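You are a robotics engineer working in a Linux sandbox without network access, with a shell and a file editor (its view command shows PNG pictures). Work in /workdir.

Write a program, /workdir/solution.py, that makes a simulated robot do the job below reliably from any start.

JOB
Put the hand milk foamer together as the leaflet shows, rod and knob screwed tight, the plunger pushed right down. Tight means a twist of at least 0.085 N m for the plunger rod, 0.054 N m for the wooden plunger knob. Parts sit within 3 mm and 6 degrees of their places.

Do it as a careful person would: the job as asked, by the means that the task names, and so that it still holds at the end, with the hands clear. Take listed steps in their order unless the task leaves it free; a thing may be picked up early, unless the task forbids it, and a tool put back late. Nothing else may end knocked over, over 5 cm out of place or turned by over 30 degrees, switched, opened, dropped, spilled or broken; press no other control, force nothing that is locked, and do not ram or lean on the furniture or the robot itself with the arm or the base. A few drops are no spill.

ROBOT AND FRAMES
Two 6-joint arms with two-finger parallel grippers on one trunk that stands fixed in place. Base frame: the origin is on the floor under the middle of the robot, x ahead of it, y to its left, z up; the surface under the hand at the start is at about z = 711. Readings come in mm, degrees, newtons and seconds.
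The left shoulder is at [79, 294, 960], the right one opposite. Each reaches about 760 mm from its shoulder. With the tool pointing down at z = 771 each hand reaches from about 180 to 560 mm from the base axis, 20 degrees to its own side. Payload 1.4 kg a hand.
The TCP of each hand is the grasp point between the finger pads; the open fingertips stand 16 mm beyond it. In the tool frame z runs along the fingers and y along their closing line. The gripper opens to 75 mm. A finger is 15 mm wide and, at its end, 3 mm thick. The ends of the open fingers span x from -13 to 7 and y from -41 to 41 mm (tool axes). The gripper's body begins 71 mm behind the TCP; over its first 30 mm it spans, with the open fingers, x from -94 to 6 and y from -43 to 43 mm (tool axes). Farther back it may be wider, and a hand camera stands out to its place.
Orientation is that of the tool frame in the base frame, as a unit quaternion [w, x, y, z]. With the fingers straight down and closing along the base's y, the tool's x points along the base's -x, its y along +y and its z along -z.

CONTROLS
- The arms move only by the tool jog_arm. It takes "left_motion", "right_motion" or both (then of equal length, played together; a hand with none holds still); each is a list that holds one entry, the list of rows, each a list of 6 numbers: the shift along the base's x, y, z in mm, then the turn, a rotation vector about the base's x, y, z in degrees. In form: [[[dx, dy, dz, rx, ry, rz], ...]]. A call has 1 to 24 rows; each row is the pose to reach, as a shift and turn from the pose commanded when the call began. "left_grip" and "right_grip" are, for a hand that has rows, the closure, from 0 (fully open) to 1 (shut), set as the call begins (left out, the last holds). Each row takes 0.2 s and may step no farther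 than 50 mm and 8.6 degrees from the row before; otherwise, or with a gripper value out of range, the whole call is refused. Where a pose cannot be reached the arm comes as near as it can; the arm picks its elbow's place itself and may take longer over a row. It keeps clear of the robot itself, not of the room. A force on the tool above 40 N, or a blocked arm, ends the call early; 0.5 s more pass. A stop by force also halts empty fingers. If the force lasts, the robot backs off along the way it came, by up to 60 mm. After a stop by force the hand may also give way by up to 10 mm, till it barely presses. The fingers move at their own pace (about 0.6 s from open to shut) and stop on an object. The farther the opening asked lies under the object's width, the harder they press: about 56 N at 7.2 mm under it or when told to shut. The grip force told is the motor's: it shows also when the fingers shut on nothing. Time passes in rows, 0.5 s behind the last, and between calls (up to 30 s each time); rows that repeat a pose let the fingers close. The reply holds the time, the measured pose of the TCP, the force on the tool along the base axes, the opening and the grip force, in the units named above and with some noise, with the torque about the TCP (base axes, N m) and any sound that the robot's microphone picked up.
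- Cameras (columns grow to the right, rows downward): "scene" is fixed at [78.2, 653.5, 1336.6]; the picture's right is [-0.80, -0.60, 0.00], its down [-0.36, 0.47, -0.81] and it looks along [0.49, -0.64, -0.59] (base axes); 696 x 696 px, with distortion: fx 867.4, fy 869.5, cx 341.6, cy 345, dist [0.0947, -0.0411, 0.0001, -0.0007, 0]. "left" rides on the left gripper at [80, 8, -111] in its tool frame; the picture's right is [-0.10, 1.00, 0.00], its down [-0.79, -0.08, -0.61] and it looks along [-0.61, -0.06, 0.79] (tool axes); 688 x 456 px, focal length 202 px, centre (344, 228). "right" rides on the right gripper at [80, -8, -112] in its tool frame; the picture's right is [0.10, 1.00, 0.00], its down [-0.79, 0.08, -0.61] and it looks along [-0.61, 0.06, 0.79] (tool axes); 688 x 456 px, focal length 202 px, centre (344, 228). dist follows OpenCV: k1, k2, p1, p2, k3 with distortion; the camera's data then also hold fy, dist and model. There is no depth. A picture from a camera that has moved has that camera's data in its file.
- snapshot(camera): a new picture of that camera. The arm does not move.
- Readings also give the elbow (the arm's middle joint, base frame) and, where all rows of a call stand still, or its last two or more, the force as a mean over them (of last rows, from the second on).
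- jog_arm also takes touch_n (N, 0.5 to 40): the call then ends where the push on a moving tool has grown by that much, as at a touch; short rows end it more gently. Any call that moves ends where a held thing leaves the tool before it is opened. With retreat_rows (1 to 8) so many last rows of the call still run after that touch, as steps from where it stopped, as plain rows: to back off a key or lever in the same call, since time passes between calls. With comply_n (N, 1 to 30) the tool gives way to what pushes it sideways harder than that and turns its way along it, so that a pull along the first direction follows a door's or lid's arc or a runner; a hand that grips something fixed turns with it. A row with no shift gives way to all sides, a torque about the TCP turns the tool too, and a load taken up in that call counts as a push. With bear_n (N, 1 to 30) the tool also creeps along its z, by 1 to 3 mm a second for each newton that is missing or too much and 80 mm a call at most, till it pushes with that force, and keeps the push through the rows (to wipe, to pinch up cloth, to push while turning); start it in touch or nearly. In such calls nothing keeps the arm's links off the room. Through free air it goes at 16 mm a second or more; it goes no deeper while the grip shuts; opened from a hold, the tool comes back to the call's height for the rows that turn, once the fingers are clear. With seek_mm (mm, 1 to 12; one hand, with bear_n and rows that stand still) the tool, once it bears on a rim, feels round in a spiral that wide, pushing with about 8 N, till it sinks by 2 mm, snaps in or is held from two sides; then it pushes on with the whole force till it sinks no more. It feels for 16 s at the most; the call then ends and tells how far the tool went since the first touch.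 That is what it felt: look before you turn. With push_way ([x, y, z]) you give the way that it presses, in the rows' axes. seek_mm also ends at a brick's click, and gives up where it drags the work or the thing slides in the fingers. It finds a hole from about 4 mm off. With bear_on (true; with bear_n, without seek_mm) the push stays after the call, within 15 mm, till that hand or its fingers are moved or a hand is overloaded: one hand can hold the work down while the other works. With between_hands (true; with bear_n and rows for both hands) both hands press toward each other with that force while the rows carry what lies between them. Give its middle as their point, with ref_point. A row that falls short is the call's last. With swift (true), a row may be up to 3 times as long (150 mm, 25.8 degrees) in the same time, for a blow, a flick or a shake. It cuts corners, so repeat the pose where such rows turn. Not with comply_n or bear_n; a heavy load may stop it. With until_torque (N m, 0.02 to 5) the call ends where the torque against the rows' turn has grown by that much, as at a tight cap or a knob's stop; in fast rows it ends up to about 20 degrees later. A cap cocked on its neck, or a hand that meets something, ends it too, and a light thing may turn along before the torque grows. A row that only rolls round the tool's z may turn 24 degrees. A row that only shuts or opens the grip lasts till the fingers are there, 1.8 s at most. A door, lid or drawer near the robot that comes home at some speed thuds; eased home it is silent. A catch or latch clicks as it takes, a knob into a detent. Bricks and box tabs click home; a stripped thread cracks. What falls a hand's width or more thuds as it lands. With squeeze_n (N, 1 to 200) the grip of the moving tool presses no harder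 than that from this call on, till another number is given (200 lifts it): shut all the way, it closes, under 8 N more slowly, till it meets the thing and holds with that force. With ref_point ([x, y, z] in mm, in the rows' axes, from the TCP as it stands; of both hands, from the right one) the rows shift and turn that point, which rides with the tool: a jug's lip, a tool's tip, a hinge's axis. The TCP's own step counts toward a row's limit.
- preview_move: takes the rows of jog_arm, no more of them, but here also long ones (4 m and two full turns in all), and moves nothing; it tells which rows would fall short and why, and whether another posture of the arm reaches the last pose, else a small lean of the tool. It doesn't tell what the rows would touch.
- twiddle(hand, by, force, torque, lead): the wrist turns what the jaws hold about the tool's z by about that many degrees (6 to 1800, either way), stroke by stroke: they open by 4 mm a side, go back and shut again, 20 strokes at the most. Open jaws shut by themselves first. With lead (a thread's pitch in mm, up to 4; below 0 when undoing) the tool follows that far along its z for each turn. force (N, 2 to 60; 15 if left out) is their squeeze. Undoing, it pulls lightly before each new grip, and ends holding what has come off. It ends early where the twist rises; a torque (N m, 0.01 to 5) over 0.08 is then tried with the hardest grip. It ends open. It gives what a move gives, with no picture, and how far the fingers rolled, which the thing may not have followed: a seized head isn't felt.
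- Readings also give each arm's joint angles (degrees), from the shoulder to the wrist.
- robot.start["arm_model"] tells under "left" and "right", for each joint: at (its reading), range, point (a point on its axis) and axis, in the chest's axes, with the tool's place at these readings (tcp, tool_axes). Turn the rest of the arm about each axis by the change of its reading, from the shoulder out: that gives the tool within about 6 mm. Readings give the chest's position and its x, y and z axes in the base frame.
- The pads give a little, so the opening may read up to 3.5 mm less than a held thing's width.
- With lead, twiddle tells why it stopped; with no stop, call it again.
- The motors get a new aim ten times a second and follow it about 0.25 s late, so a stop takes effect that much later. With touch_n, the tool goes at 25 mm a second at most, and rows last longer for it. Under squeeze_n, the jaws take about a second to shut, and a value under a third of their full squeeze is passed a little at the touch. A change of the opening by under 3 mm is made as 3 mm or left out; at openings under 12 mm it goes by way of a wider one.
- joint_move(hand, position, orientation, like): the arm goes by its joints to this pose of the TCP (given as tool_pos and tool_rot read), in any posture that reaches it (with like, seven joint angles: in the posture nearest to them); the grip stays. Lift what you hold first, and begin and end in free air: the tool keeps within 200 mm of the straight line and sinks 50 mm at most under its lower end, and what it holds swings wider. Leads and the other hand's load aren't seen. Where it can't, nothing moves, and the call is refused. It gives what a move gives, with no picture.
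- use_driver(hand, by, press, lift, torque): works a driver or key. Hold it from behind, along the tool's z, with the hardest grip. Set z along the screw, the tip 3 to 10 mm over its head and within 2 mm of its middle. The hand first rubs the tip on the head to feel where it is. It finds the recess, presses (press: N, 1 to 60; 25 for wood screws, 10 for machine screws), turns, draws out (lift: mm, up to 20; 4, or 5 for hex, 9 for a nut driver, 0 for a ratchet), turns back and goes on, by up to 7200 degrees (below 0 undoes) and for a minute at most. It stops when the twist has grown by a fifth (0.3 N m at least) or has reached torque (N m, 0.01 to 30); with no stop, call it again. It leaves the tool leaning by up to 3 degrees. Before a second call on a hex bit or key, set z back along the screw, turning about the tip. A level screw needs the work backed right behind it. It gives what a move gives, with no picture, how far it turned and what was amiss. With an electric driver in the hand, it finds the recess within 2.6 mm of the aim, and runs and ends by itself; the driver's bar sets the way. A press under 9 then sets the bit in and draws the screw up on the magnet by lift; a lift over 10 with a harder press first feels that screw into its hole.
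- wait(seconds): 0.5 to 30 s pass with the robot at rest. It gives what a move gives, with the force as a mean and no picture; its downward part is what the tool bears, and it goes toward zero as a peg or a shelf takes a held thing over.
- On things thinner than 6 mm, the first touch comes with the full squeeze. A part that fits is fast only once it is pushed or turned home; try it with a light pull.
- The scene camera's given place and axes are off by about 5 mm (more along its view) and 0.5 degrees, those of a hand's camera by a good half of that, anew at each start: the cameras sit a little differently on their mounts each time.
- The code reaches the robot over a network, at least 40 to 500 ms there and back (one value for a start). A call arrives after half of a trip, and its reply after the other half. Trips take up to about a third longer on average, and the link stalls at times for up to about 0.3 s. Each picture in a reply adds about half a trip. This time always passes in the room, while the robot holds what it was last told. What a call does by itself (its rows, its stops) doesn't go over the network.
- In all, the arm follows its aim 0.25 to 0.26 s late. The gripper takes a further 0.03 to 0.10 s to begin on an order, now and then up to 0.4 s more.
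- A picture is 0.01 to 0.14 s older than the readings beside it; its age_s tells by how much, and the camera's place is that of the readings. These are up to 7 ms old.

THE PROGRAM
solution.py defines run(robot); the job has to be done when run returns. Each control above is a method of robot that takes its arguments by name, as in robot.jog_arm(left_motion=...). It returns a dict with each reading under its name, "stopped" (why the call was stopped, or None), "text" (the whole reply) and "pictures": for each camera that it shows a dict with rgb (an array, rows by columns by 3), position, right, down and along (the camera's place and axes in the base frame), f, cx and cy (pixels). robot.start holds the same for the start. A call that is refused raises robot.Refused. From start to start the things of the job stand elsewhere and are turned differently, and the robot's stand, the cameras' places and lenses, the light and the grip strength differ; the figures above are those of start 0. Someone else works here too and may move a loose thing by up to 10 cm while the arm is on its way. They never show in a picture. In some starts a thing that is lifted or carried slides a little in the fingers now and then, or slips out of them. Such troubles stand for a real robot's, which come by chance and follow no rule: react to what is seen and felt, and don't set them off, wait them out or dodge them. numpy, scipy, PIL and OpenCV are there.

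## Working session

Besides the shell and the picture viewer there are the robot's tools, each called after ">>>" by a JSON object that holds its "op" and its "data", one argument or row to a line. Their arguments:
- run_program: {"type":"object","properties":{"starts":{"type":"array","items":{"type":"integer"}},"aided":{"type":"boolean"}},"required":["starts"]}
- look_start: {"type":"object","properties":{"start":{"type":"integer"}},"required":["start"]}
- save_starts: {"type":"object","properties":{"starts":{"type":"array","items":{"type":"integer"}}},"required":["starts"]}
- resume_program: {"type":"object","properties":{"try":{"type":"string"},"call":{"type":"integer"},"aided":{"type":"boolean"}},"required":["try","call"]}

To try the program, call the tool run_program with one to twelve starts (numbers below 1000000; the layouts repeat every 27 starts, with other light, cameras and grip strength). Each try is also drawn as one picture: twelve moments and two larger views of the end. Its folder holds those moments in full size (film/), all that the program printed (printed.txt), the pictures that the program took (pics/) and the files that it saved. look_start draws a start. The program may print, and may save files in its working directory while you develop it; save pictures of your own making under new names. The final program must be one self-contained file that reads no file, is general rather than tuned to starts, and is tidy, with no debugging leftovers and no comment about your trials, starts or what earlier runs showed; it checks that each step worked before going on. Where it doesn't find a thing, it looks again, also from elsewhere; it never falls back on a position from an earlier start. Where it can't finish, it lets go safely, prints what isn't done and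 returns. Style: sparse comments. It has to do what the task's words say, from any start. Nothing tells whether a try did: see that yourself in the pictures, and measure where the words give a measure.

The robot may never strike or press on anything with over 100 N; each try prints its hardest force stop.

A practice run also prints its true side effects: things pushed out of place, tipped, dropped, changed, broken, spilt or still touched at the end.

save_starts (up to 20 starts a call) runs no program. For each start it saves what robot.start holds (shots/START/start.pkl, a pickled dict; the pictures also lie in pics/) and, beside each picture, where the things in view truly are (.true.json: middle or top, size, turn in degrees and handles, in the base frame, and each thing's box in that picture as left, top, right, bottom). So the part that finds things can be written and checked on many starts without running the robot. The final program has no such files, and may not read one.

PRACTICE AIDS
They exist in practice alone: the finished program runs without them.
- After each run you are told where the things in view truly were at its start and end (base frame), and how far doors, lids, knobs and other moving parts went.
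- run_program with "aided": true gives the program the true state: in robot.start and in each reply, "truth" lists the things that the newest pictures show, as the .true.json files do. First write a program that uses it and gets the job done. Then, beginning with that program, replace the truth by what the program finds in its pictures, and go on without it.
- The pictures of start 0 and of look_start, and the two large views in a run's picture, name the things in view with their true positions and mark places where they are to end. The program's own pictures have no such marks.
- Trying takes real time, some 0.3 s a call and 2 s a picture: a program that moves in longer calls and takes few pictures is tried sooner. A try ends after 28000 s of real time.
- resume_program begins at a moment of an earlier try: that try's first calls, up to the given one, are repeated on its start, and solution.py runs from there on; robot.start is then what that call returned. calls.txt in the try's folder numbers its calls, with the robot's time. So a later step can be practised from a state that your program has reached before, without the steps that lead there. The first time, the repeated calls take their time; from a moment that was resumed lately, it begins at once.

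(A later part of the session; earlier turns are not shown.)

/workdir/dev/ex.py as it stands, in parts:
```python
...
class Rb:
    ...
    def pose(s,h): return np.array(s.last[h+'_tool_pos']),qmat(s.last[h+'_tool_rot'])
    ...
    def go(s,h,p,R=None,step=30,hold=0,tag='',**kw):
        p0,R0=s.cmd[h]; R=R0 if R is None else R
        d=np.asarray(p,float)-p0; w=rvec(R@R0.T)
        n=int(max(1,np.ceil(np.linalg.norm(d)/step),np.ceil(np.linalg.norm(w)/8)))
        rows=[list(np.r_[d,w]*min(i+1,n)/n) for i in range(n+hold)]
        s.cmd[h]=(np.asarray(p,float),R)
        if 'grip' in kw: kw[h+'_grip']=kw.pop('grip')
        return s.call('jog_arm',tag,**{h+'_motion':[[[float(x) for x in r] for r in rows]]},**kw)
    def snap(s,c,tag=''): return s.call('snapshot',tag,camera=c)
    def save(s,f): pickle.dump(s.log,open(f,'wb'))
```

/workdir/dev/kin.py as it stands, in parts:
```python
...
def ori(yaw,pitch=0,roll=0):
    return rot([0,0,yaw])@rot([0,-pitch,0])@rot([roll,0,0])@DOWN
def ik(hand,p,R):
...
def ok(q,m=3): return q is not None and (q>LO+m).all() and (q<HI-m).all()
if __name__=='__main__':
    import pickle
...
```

>>> {"op": "run_program", "data": {
  "starts": [0],
  "aided": true
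}}

```text
start 0: the program ran to its end; ended at 29 s after 35 calls; force stops 0; side effects: none; picture: runs/004_start0/film.png
truly, at the start (base frame, mm): copper beaker holder middle [563.0, 164.0, 758.0], turned -8.0 degrees; foamer beaker middle [513.0, 299.0, 768.0], turned 4.0 degrees; plunger foot plate middle [420.0, 278.0, 729.0], turned 51.0 degrees; black mesh disc middle [422.0, 25.0, 735.0], turned -89.0 degrees; blue spacer middle [409.0, 109.0, 716.0], turned -12.0 degrees; red mesh disc middle [423.0, -67.0, 735.0], turned -89.0 degrees; copper foamer lid middle [520.0, 59.0, 724.0], turned -79.0 degrees; plunger rod middle [565.0, -12.0, 783.0], turned -90.0 degrees; wooden plunger knob middle [467.0, -151.0, 723.0], turned -9.0 degrees; disc rest middle [423.0, -21.0, 726.0], turned -89.0 degrees; pebble middle [588.0, -160.0, 797.0], turned -70.0 degrees; rod stand middle [565.0, -12.0, 722.0], turned -90.0 degrees; pebble middle [610.0, -168.0, 797.0], turned -75.0 degrees; pebble middle [574.0, -119.0, 798.0], turned -61.0 degrees; bamboo plant middle [630.0, -137.0, 1018.0], turned -80.0 degrees; pebble middle [588.0, -100.0, 797.0], turned -4.0 degrees
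truly, at the end (base frame, mm): copper beaker holder middle [563.0, 164.0, 758.0], turned -8.0 degrees; foamer beaker middle [513.0, 299.0, 768.0], turned 4.0 degrees; plunger foot plate middle [420.0, 278.0, 729.0], turned 51.0 degrees; black mesh disc middle [422.0, 25.0, 735.0], turned -89.0 degrees; blue spacer middle [409.0, 109.0, 716.0], turned -12.0 degrees; red mesh disc middle [423.0, -67.0, 735.0], turned -89.0 degrees; copper foamer lid middle [520.0, 59.0, 724.0], turned -79.0 degrees; plunger rod middle [565.0, -12.0, 783.0], turned -90.0 degrees; wooden plunger knob middle [467.0, -151.0, 723.0], turned -9.0 degrees; disc rest middle [423.0, -21.0, 726.0], turned -89.0 degrees; rod stand middle [565.0, -12.0, 722.0], turned -90.0 degrees; leaflet middle [754.0, 138.0, 844.0], turned -90.0 degrees; pebble middle [588.0, -100.0, 797.0], turned -4.0 degrees; pebble middle [610.0, -93.0, 798.0], turned -12.0 degrees; pebble middle [574.0, -119.0, 798.0], turned -61.0 degrees; pebble middle [632.0, -100.0, 798.0], turned -73.0 degrees
0.46  0.11] [-2.1, 0.3, 0.1] 5.6 0.37
[424. 200. 900.] [423.1, 199.9, 901.4] [ 0.23 -0.46  0.11] [-1.5, -0.3, -0.8] 6.4 0.68
[423. 200. 900.] [423.1, 199.7, 901.5] [ 0.23 -0.46  0.  ] [-1.7, -0.4, -0.3] 7.2 0.38
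[422. 200. 900.] [423.3, 199.6, 901.7] [ 0.23 -0.57  0.  ] [0.0, 0.6, 0.4] 8.0 0.39
[421. 200. 900.] [422.9, 199.5, 901.4] [ 0.23 -0.46  0.  ] [2.1, -0.5, 0.8] 8.8 0.4
[420. 200. 900.] [420.2, 200.1, 899.1] [0.34 0.11 0.  ] [1.4, 0.5, 0.7] 9.6 0.39
[419. 200. 900.] [419.2, 200.3, 898.4] [0.46 0.34 0.  ] [1.2, -0.5, 0.4] 10.4 0.39
[418. 200. 900.] [417.3, 200.5, 896.2] [0.46 0.57 0.  ] [2.3, 0.1, 0.3] 11.2 0.4
[418. 201. 900.] [417.0, 201.1, 896.6] [0.46 0.69 0.11] [1.1, 1.0, -0.7] 12.0 0.71
[418. 202. 900.] [417.0, 201.0, 896.6] [0.46 0.69 0.11] [0.8, -0.5, 0.7] 12.8 0.39
[418. 203. 900.] [417.1, 201.3, 896.7] [0.46 0.69 0.11] [1.0, -0.7, -0.5] 13.6 0.38
[418. 204. 900.] [417.4, 202.4, 896.5] [0.46 0.69 0.11] [2.2, -0.4, -0.1] 14.4 0.39
[418. 203. 900.] [417.4, 202.5, 896.5] [0.46 0.69 0.11] [1.7, -0.2, 0.6] 15.2 0.39
[418. 202. 900.] [417.1, 202.2, 896.4] [0.46 0.69 0.11] [-0.3, 0.1, -0.3] 16.0 0.39
[418. 201. 900.] [417.2, 201.5, 896.6] [0.46 0.57 0.  ] [0.7, 0.0, -0.3] 16.8 0.39
[418. 200. 900.] [416.9, 201.3, 896.5] [0.46 0.69 0.  ] [-0.8, -1.1, -0.5] 17.6 0.69
[418. 199. 900.] [416.6, 200.4, 896.6] [ 0.46  0.69 -0.11] [1.3, 0.0, 0.7] 18.5 0.4
[418. 198. 900.] [416.4, 200.2, 896.6] [ 0.46  0.69 -0.11] [-0.6, 0.3, 0.1] 19.3 0.38
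[418. 198. 902.] [416.1, 200.1, 896.8] [ 0.57  0.69 -0.23] [0.1, 0.1, -0.6] 20.1 0.41
[418. 198. 904.] [416.6, 200.3, 898.2] [ 0.57  0.69 -0.11] [-0.2, -0.2, -1.2] 20.9 0.4
[418. 198. 906.] [417.1, 200.1, 900.5] [ 0.57  0.69 -0.11] [-1.1, 0.3, -1.3] 21.7 0.4
[418. 198. 908.] [417.1, 199.8, 902.0] [ 0.57  0.69 -0.11] [-0.3, 0.4, -0.7] 22.5 0.38
[418. 198. 910.] [417.5, 199.8, 904.2] [ 0.57  0.57 -0.11] [-0.7, 0.2, -0.5] 23.3 0.67
[418. 198. 908.] [418.0, 199.5, 904.1] [ 0.46  0.46 -0.11] [0.1, 0.0, -0.5] 24.1 0.38
[418. 198. 906.] [419.0, 199.7, 903.5] [ 0.46  0.34 -0.11] [-0.3, 0.5, -0.3] 24.9 0.38
[418. 198. 904.] [419.4, 199.1, 902.6] [ 0.46  0.23 -0.11] [1.0, -1.1, 0.3] 25.7 0.38
[418. 198. 902.] [418.5, 199.9, 900.3] [ 0.46  0.34 -0.11] [-0.6, 0.7, -0.5] 26.5 0.38
[418. 198. 900.] [418.4, 199.2, 897.8] [ 0.46  0.34 -0.11] [2.3, -0.3, 0.6] 27.5 0.44
[418. 198. 898.] [418.8, 199.4, 896.7] [ 0.46  0.23 -0.11] [2.4, 0.0, -0.3] 28.3 0.38
[418. 198. 896.] [418.0, 199.8, 894.6] [ 0.46  0.23 -0.11] [0.7, 0.0, 0.0] 29.1 0.71
```

```bash
cd /workdir; ls -R runs/004_start0 | head -40; head -c 3500 runs/004_start0/printed.txt; head -5 runs/004_start0/calls.txt
```

```text
runs/004_start0:
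calls.txt
film
film.png
log.pkl
pics
printed.txt
solution.py

runs/004_start0/film:
00_0s.png
01_6s.png
02_6s.png
03_11s.png
04_11s.png
05_17s.png
06_17s.png
07_22s.png
08_22s.png
09_28s.png
10_28s.png
11_29s.png

runs/004_start0/pics:
000_left.json
000_left.png
000_right.json
000_right.png
000_scene.json
000_scene.png
002_left.json
002_left.png
/workdir/runs/004_start0
time: 1.4
left_tool_pos: [416.9, 201.1, 901.6]
left_tool_rot: [0.0, 0.0, 1.0, 0.004]
left_wrist_force: [-2.1, 0.5, 0.5]
left_torque: [0.0, 0.02, 0.02]
left_gripper_width: 74.9
left_grip_force: 0.1
left_joint angles: [14.0, 33.1, 0.0, 79.7, 67.3, 90.4, 14.0]
left_elbow: [219.1, 259.9, 1180.9]
right_tool_pos: [367.0, -462.4, 949.2]
right_tool_rot: [0.004, 0.001, 1.0, -0.007]
right_wrist_force: [-0.4, 0.7, -0.8]
right_torque: [-0.03, -0.02, -0.03]
right_gripper_width: 74.9
right_grip_force: 0.0
right_joint angles: [-24.6, 25.1, 0.0, 80.8, 73.4, 90.6, -24.5]
right_elbow: [180.0, -354.9, 1199.0]
left joints allow a turn about the tool's z of: [130.0, -100.0]
chest position: [0.1, -0.1, 960.1]
chest axes: [[1.0, 0.0, 0.0], [0.0, 1.0, 0.0], [0.0, 0.0, 1.0]] dict_keys(['stopped', 'text', 'time', 'left_tool_pos', 'left_tool_rot', 'left_wrist_force', 'left_torque', 'left_gripper_width', 'left_grip_force', 'left_joint angles', 'left_elbow', 'right_tool_pos', 'right_tool_rot', 'right_wrist_force', 'right_torque', 'right_gripper_width', 'right_grip_force', 'right_joint angles', 'right_elbow', "left joints allow a turn about the tool's z of", 'chest position', 'chest axes', 'truth', 'pictures']) [] 0.6758773326873779
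taken dict_keys(['stopped', 'text', 'taken', 'truth', 'pictures']) 0.5247352123260498
time: 3.1
left_tool_pos: [417.0, 201.1, 901.7]
left_tool_rot: [0.001, -0.001, 1.0, 0.004]
left_wrist_force: [-2.4, 0.2, -1.3]
left_mean force: [-2.41, 0.36, -0.4]
left_torque: [-0.03, -0.03, 0.02]
left_gripper_width: 74.9
left_grip_force: 0.0
left_joint angles: [14.0, 33.1, 0.0, 79.6, 67.3, 90.4, 14.0]
left_elbow: [219.1, 259.9, 1180.9]
right_tool_pos: [367.0, -462.4, 949.2]
right_tool_rot: [0.004, 0.001, 1.0, -0.007]
right_wrist_force: [-0.3, 0.4, -0.5]
right_mean force: [0.01, 0.08, -0.34]
right_torque: [0.0, -0.02, -0.02]
right_gripper_width: 74.9
right_grip_force: 0.2
right_joint angles: [-24.6, 25.1, 0.0, 80.8, 73.4, 90.6, -24.5]
right_elbow: [180.0, -354.9, 1199.0]
chest position: [0.1, -0.1, 960.1]
chest axes: [[1.0, 0.0, 0.0], [0.0, 1.0, 0.0], [0.0, 0.0, 1.0]] 0.6797587871551514
[421. 200. 900.] [419.1, 200.7, 901.8] [ 0.34 -0.23  0.11] [-1.9, 0.4, 0.3] 4.0 0.38
[422. 200. 900.] [421.3, 200.3, 901.5] [ 0.34 -0.46  0.11] [-2.0, 0.8, -0.1] 4.8 0.37
[423. 200. 900.] [421.4, 200.3, 901.5] [ 0.34 -0.46  0.11] [-2.1, 0.3, 0.1] 5.6 0.37
[424. 200. 900.] [423.1, 199.9, 901.4] [ 0.23 -0.46  0.11] [-1.5, -0.3, -0.8] 6.4 0.68
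[423. 200. 900.] [423.1, 199.7, 901.5] [ 0.23 -0.46  0.  ] [-1.7, -0.4, -0.3] 7.2 0.38
[422. 200. 900.] [423.3, 199.6, 901.7] [ 0.23 -0.57  0.  ] [0.0, 0.6, 0.4] 8.0 0.39
[421. 200. 900.] [422.9, 199.5, 901.4] [ 0.23 -0.46  0.  ] [2.1, -0.5, 0.8] 8.8 0.4
[420. 200. 900.] [420.2, 200.1, 899.1] [0.34 0.11 0.  ] [1.4, 0.5, 0.7] 9.6 0.39
[419. 200. 900.] [419.2, 200.3, 898.4] [0.46 0.34 0.  ] [1.2, -0.5, 0.4] 10.4 0.39
[418. 200. 900.] [417.3, 200.5, 896.2] [0.46 0.57 0.  ] [2.3, 0.1, 0.3] 11.2 0.4
[418. 201. 900.] [417.0, 201.1, 896.6] [0.46 0.69 0.11] [1.1, 1.0, -0.7] 12.0 0.71
[418. 202. 900.] [417.0, 201.0, 896.6] [0.46 0.69 0.11] [0.8, -0.5, 0.7] 12.8 0.39
[418. 203. 900.] [417.1, 201.3, 896.7] [0.46 0.69 0.11] [1.0, -0.7, -0.5] 13.6 0.38
[418. 204. 900.] [417.4, 202.4, 896.5] [0.46 0.69 0.11] [2.2, -0.4, -0.1] 14.4 0.39
[418. 203. 900.] [417.4, 202.5, 896.5] [0.46 0.69 0.11] [1.7, -0.2, 0.6] 15.2 0.39
[418. 202. 900.] [417.1, 202.2, 896.4] [0.46 0.69 0.11] [-0.3, 0.1, -0.3] 16.0 0.39
[418. 201. 900.] [417.2,1 1.4 s jog_arm
2 1.5 s snapshot
3 3.1 s wait
4 4.0 s jog_arm
5 4.8 s jog_arm
```

View /workdir/runs/004_start0/film.png

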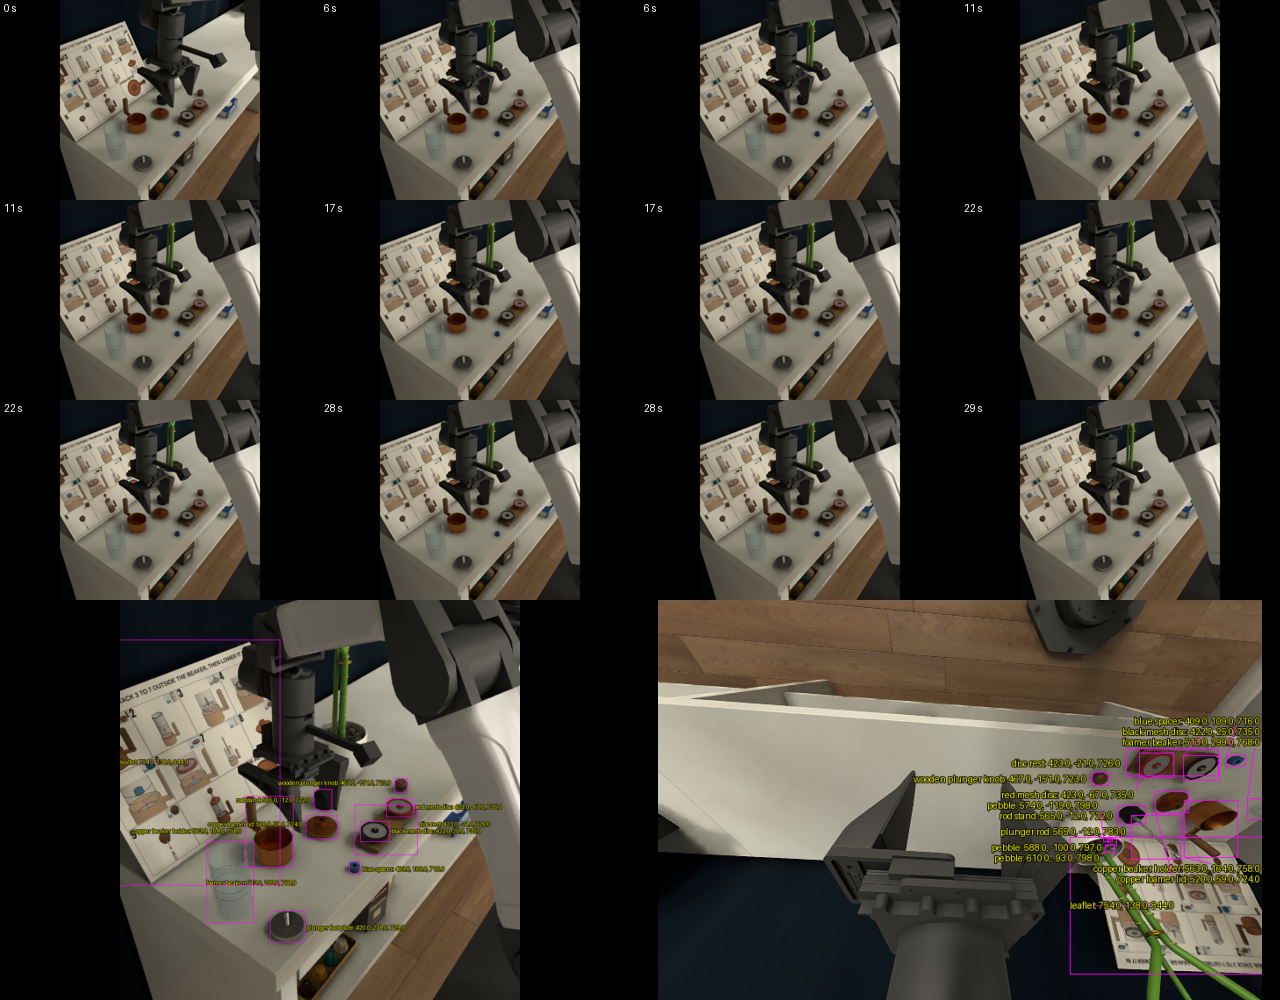

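```bash
cd /workdir; cat > solution.py <<'E'
import sys,os
sys.path.insert(0,'/workdir/dev')
from ex import *
def run(robot):
    b=Rb(robot)
    def shot(h,p,R,tag,**kw):
        q=ik(h,p,R)
        if not ok(q): print('unreach',tag,q); return
        r=b.go(h,p,R,hold=1,**kw)
        if r['stopped']: print(tag,r['stopped'])
        b.snap(h,tag); print(len(b.log),tag,np.round(b.pose(h)[0]-p,1))
    L='left'
    shot(L,[420,200,900],ori(0),'over')
    shot(L,[420,278,860],ori(0),'plate_hi')
    shot(L,[420,278,790],ori(0),'plate')
    shot(L,[420,278,750],ori(0),'plate_lo')
    shot(L,[420,278,790],ori(0),'plate')
    shot(L,[440,250,790],ori(-40,40),'plate_side')
    shot(L,[450,225,780],ori(-50,60),'plate_side2')
    shot(L,[440,250,860],ori(-40,30),'x')
    shot(L,[513,299,870],ori(0,0),'beaker')
    shot(L,[513,299,845],ori(0,25),'beaker2')
    shot(L,[513,299,880],ori(0,25),'beaker3')
    shot(L,[520,166,860],ori(0,0),'holder')
    shot(L,[530,166,830],ori(-15,25),'holder2')
    shot(L,[409,109,830],ori(-20,0),'spacer_hi')
    shot(L,[409,109,750],ori(-20,0),'spacer')
    shot(L,[450,100,750],ori(-20,0),'spacer2')
    shot(L,[450,100,775],ori(-20,45),'spacer3')
    shot(L,[500,65,775],ori(-20,45),'lid')
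    shot(L,[500,65,775],ori(-20,10),'lid2')
    shot(L,[422,25,800],ori(-30,0),'black_hi')
    shot(L,[422,25,765],ori(-30,0),'black')
    shot(L,[460,5,770],ori(-30,0),'black2')
    shot(L,[470,20,785],ori(-20,45),'black3')
    shot(L,[470,20,790],ori(-20,65),'black4')
    shot(L,[520,0,830],ori(-25,40),'rod')
    shot(L,[400,150,900],ori(0,0),'away')
    R='right'
    shot(R,[400,-200,900],ori(0,0),'over')
    shot(R,[467,-151,800],ori(20,0),'knob_hi')
    shot(R,[467,-151,765],ori(20,0),'knob')
    shot(R,[490,-140,775],ori(20,45),'knob2')
    shot(R,[490,-130,785],ori(20,65),'knob3')
    shot(R,[423,-67,790],ori(30,30),'red_')
    shot(R,[423,-67,770],ori(30,0),'red')
    shot(R,[460,-45,770],ori(30,0),'red2')
    shot(R,[520,-40,830],ori(35,40),'rod')
    shot(R,[400,-100,900],ori(40,30),'x')
    shot(R,[400,20,900],ori(75,50),'grip')
    b.go(L,[400,150,900],ori(-80,0)); b.snap(R,'grip2'); b.snap('scene','grip2')
    for g in (0.3,0.6,0.9,1.0):
        b.go(L,[400,150,900],ori(-80,0),grip=g,hold=3); b.snap(L,'close%.1f'%g); b.snap(R,'close%.1f'%g); print(g,b.last['left_gripper_width'])
    b.save('log.pkl')
E
```

```text
(no output)
```

>>> {"op": "run_program", "data": {
  "starts": [0],
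  "aided": true
}}

```text
start 0: the program ran to its end; ended at 75 s after 85 calls; force stops 0; side effects: none; picture: runs/005_start0/film.png
truly, at the start (base frame, mm): copper beaker holder middle [563.0, 164.0, 758.0], turned -8.0 degrees; foamer beaker middle [513.0, 299.0, 768.0], turned 4.0 degrees; plunger foot plate middle [420.0, 278.0, 729.0], turned 51.0 degrees; black mesh disc middle [422.0, 25.0, 735.0], turned -89.0 degrees; blue spacer middle [409.0, 109.0, 716.0], turned -12.0 degrees; red mesh disc middle [423.0, -67.0, 735.0], turned -89.0 degrees; copper foamer lid middle [520.0, 59.0, 724.0], turned -79.0 degrees; plunger rod middle [565.0, -12.0, 783.0], turned -90.0 degrees; wooden plunger knob middle [467.0, -151.0, 723.0], turned -9.0 degrees; disc rest middle [423.0, -21.0, 726.0], turned -89.0 degrees; pebble middle [588.0, -160.0, 797.0], turned -70.0 degrees; rod stand middle [565.0, -12.0, 722.0], turned -90.0 degrees; pebble middle [610.0, -168.0, 797.0], turned -75.0 degrees; pebble middle [574.0, -119.0, 798.0], turned -61.0 degrees; bamboo plant middle [630.0, -137.0, 1018.0], turned -80.0 degrees; pebble middle [588.0, -100.0, 797.0], turned -4.0 degrees
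truly, at the end (base frame, mm): copper beaker holder middle [563.0, 164.0, 758.0], turned -8.0 degrees; foamer beaker middle [520.0, 300.0, 769.0], turned 2.0 degrees; plunger foot plate middle [420.0, 278.0, 729.0], turned 51.0 degrees; black mesh disc middle [423.0, 25.0, 735.0], turned -84.0 degrees; blue spacer middle [409.0, 109.0, 716.0], turned -12.0 degrees; red mesh disc middle [423.0, -67.0, 735.0], turned -89.0 degrees; copper foamer lid middle [520.0, 59.0, 724.0], turned -79.0 degrees; plunger rod middle [565.0, -12.0, 783.0], turned -90.0 degrees; wooden plunger knob middle [467.0, -151.0, 723.0], turned -9.0 degrees; disc rest middle [423.0, -21.0, 726.0], turned -89.0 degrees; rod stand middle [565.0, -12.0, 722.0], turned -90.0 degrees; bamboo plant middle [630.0, -137.0, 1018.0], turned -81.0 degrees; pebble middle [632.0, -100.0, 798.0], turned -74.0 degrees; pebble middle [646.0, -119.0, 797.0], turned 14.0 degrees; pebble middle [646.0, -142.0, 798.0], turned 54.0 degrees; leaflet middle [754.0, 138.0, 844.0], turned -90.0 degrees
2 over [-3.1  0.9  1.7]
4 plate_hi [ 3.2 -0.9  1.6]
6 plate [ 4.1 -0.2  6.4]
8 plate_lo [12.9  4.2 28.5]
10 plate [-4.6  0.5 -5.7]
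12 plate_side [-0.2 -0.5 -2.5]
14 plate_side2 [ 2.8 -2.   4. ]
16 x [-4.4  0.8 -6.6]
18 beaker [-2.3 -2.2  2.8]
20 beaker2 [ 3.2 -1.1 -2.1]
22 beaker3 [-4.8 -1.7 -9.3]
unreach holder None
24 holder2 [-3.3  3.1  2.1]
26 spacer_hi [0.6 2.8 2.4]
28 spacer [ 5.3 -1.   7.5]
30 spacer2 [-0.3 -2.1  5.3]
32 spacer3 [-0.2  1.2 -5.2]
34 lid [0.  2.1 3.5]
36 lid2 [-2.1 -0.7  1.7]
38 black_hi [-1.2  4.  -8. ]
40 black [ 4.8 -1.6 11.2]
unreach black2 None
42 black3 [ 0.7  1.6 -5.7]
44 black4 [ 3.8 -1.1  6.7]
46 rod [-2.4 -0.5  3.9]
48 away [-3.   0.8 -8.9]
50 over [-2.8 -2.1  3.1]
52 knob_hi [-0.9 -3.3  5.5]
54 knob [ 4.1 -1.6 11.5]
56 knob2 [-1.  -1.5 -5.8]
58 knob3 [2.2 0.5 3.8]
60 red_ [ 1.4 -1.   3.4]
62 red [-0.5  0.9  4.3]
64 red2 [0.3 2.6 3.8]
66 rod [-3.1  0.8 -6. ]
68 x [ 3.7  0.6 -1.7]
70 grip [-1.2 -4.1  1.4]
0.3 53.0
0.6 29.9
0.9 8.1
1.0 0.0
```

```bash
cd /workdir; cat > dev/sheet.py <<'E'
import pickle,sys,numpy as np,cv2
from PIL import Image
def shots(f):
    out=[]
    for i,e in enumerate(pickle.load(open(f,'rb'))):
        if e['name']=='snapshot':
            c=e['kw']['camera']; out.append(dict(i=i+1,tag=e['tag'],cam=c,pic=e['r']['pictures'][c],state=e['state']))
    return out
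def sheet(ims,labels,cols,name):
    ims=[cv2.putText(np.ascontiguousarray(a.copy()),l,(5,18),0,0.6,(255,255,0),2) for a,l in zip(ims,labels)]
    H=max(a.shape[0] for a in ims);W=max(a.shape[1] for a in ims)
    ims=[np.pad(a,((0,H-a.shape[0]),(0,W-a.shape[1]),(0,0))) for a in ims]
    while len(ims)%cols: ims.append(ims[0]*0)
    Image.fromarray(np.vstack([np.hstack(ims[i:i+cols]) for i in range(0,len(ims),cols)])).save(name)
if __name__=='__main__':
    S=shots(sys.argv[1]); ids=[int(x) for x in sys.argv[3].split(',')]
    S=[s for s in S if s['i'] in ids]
    sheet([s['pic']['rgb'] for s in S],[f"{s['i']} {s['tag']}" for s in S],int(sys.argv[4]) if len(sys.argv)>4 else 3,sys.argv[2])
E
python3 dev/sheet.py runs/005_start0/log.pkl view/a.png 6,8,14,18,20,24,28,34,40,44,46,58 3
```

```text
(no output)
```

View /workdir/view/a.png

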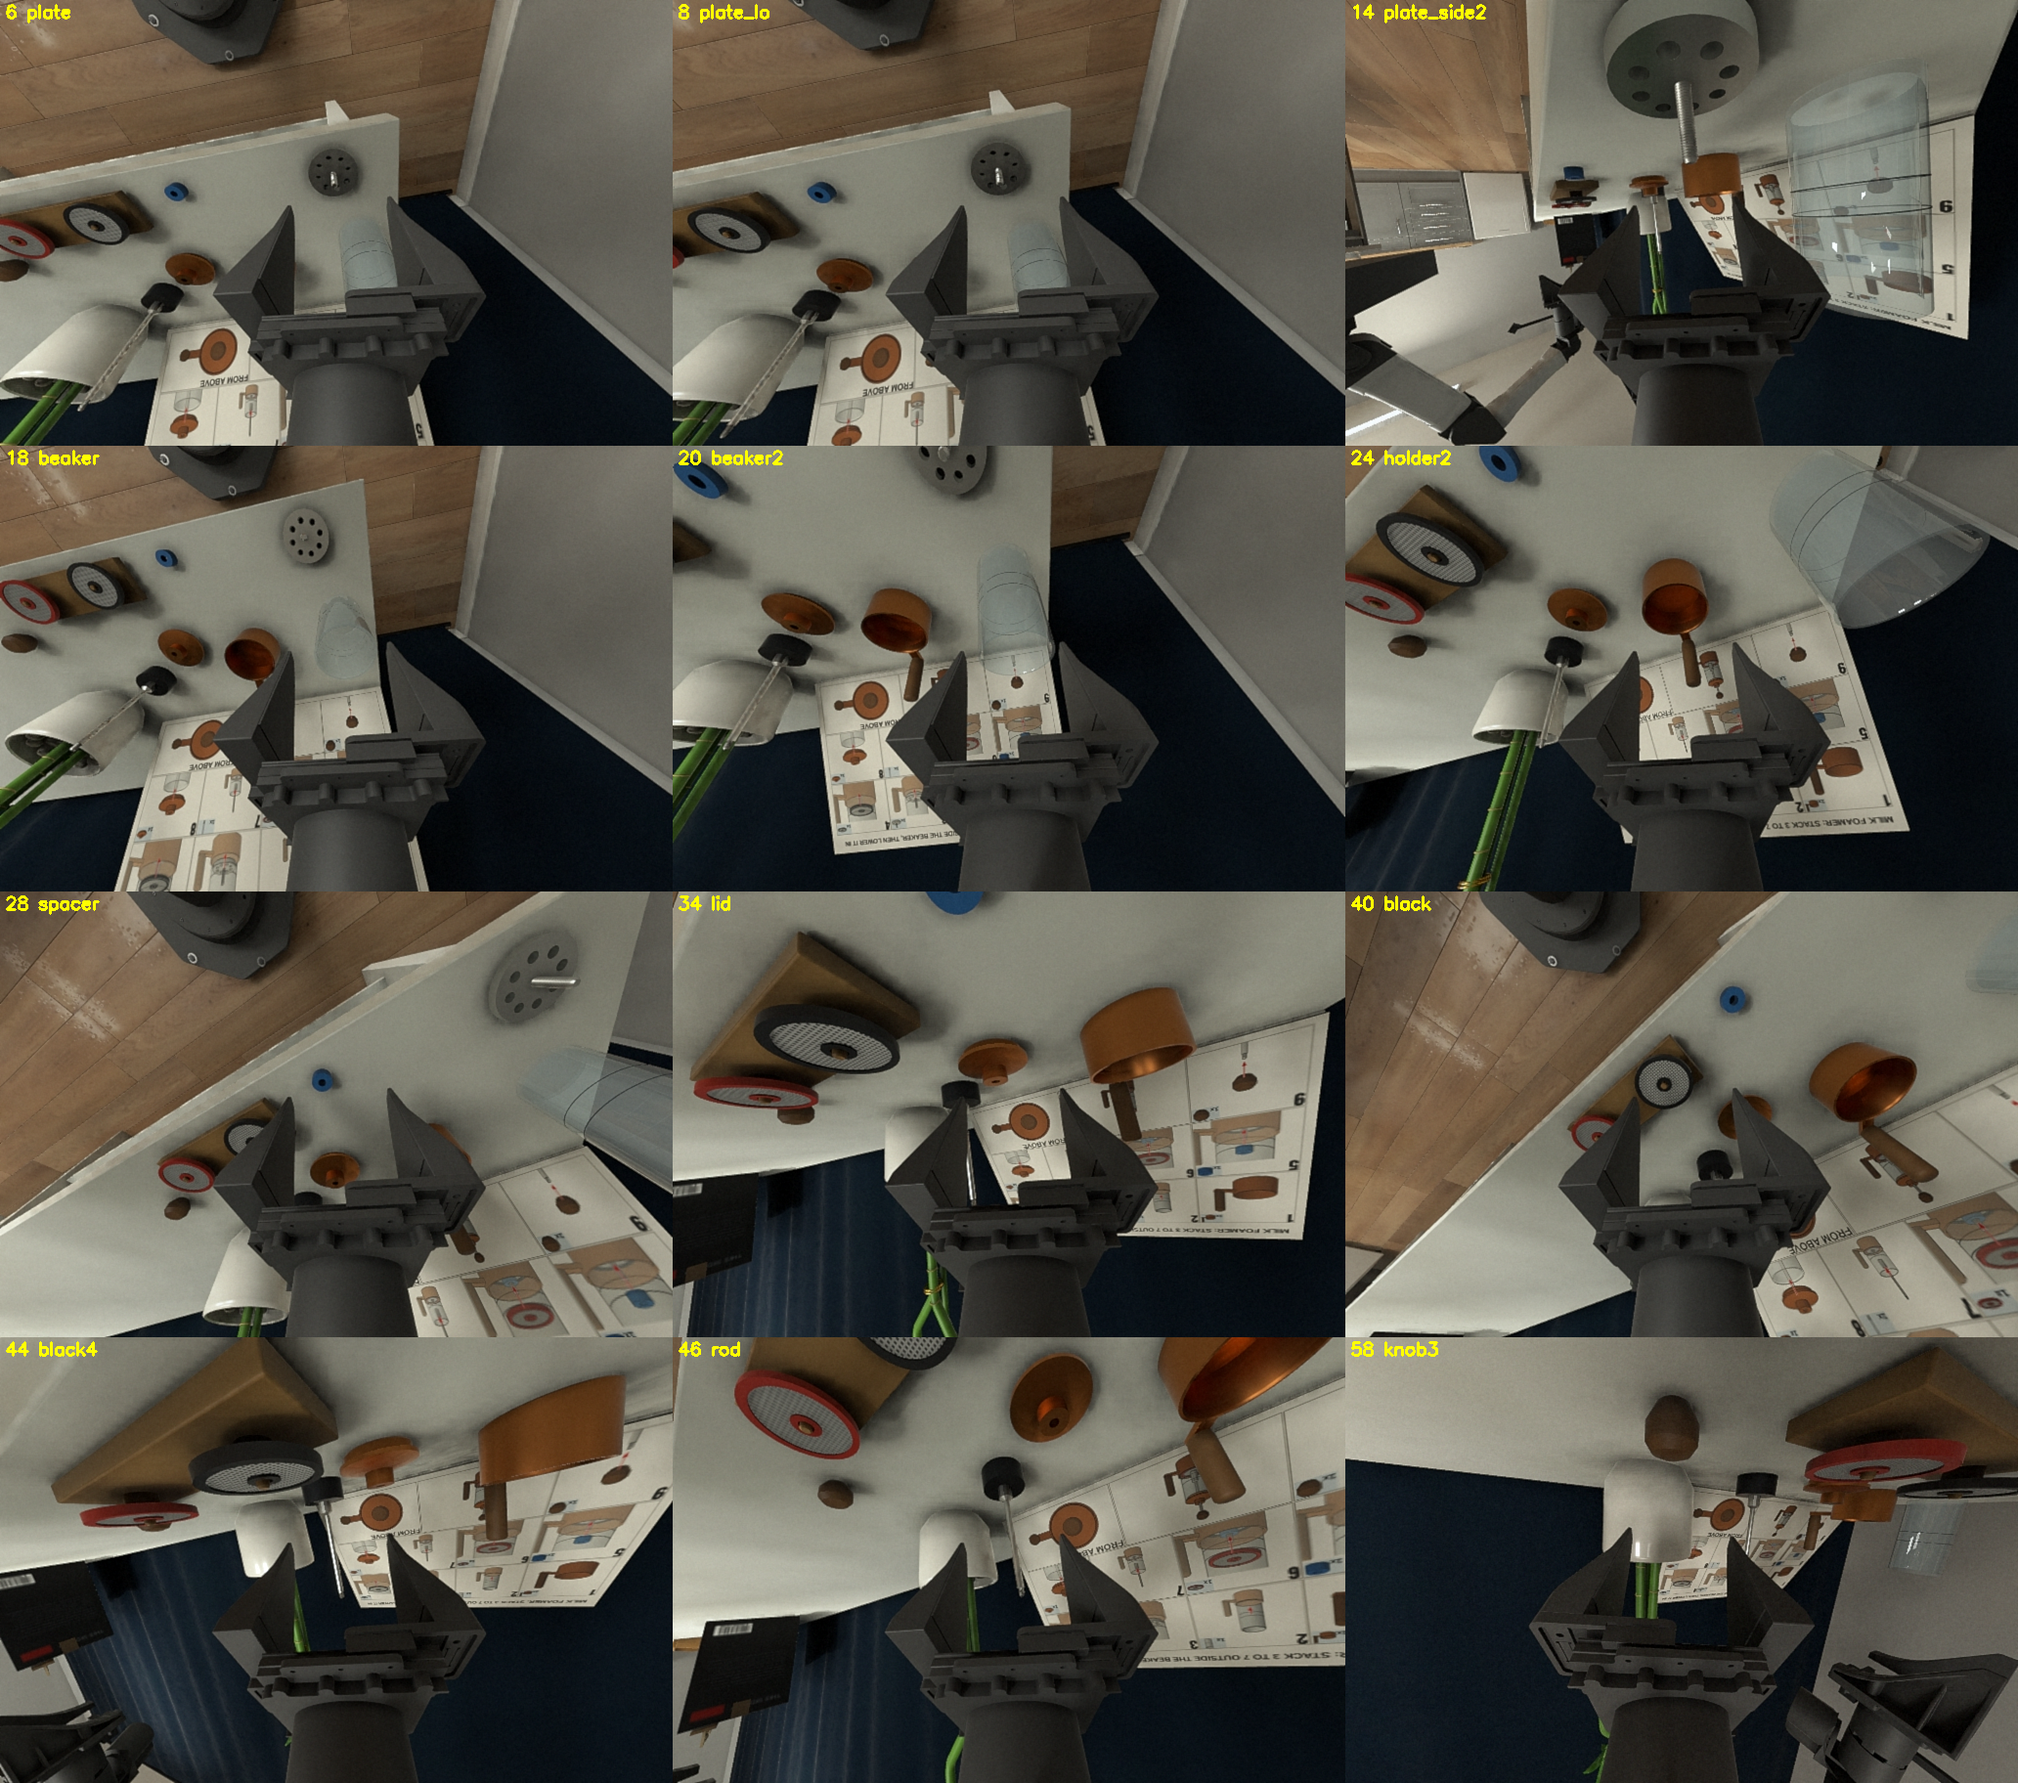

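```bash
cd /workdir; cat > dev/crop.py <<'E'
import sys; sys.path.insert(0,'dev')
from sheet import *
def crops(f,spec,name,cols=3,size=560,flip=True):
    S={s['i']:s for s in shots(f)}
    ims=[];L=[]
    for i,x,y,w in spec:
        im=S[i]['pic']['rgb']; k=size/w
        M=np.array([[k,0,size/2-k*x],[0,k,size/2-k*y]])
        c=cv2.warpAffine(im,M,(size,size),flags=cv2.INTER_CUBIC)
        c=(255*(c/255.)**0.7).astype(np.uint8)
        ims.append(c[::-1,::-1] if flip and S[i]['cam']!='scene' else c);L.append(f"{i} {S[i]['tag']}")
    sheet(ims,L,cols,name)
if __name__=='__main__':
    crops(sys.argv[1],eval(sys.argv[3]),sys.argv[2],int(sys.argv[4]) if len(sys.argv)>4 else 3)
E
python3 dev/crop.py runs/005_start0/log.pkl view/a.png "[(14,345,85,180),(34,325,175,100),(44,385,130,100),(46,345,200,170),(58,335,95,100),(44,250,140,170),(24,340,185,160),(14,530,190,290),(46,130,80,160)]"; python3 dev/sheet.py runs/005_start0/log.pkl view/b.png 70,72,73,81,84,85 3
```

```text
(no output)
```

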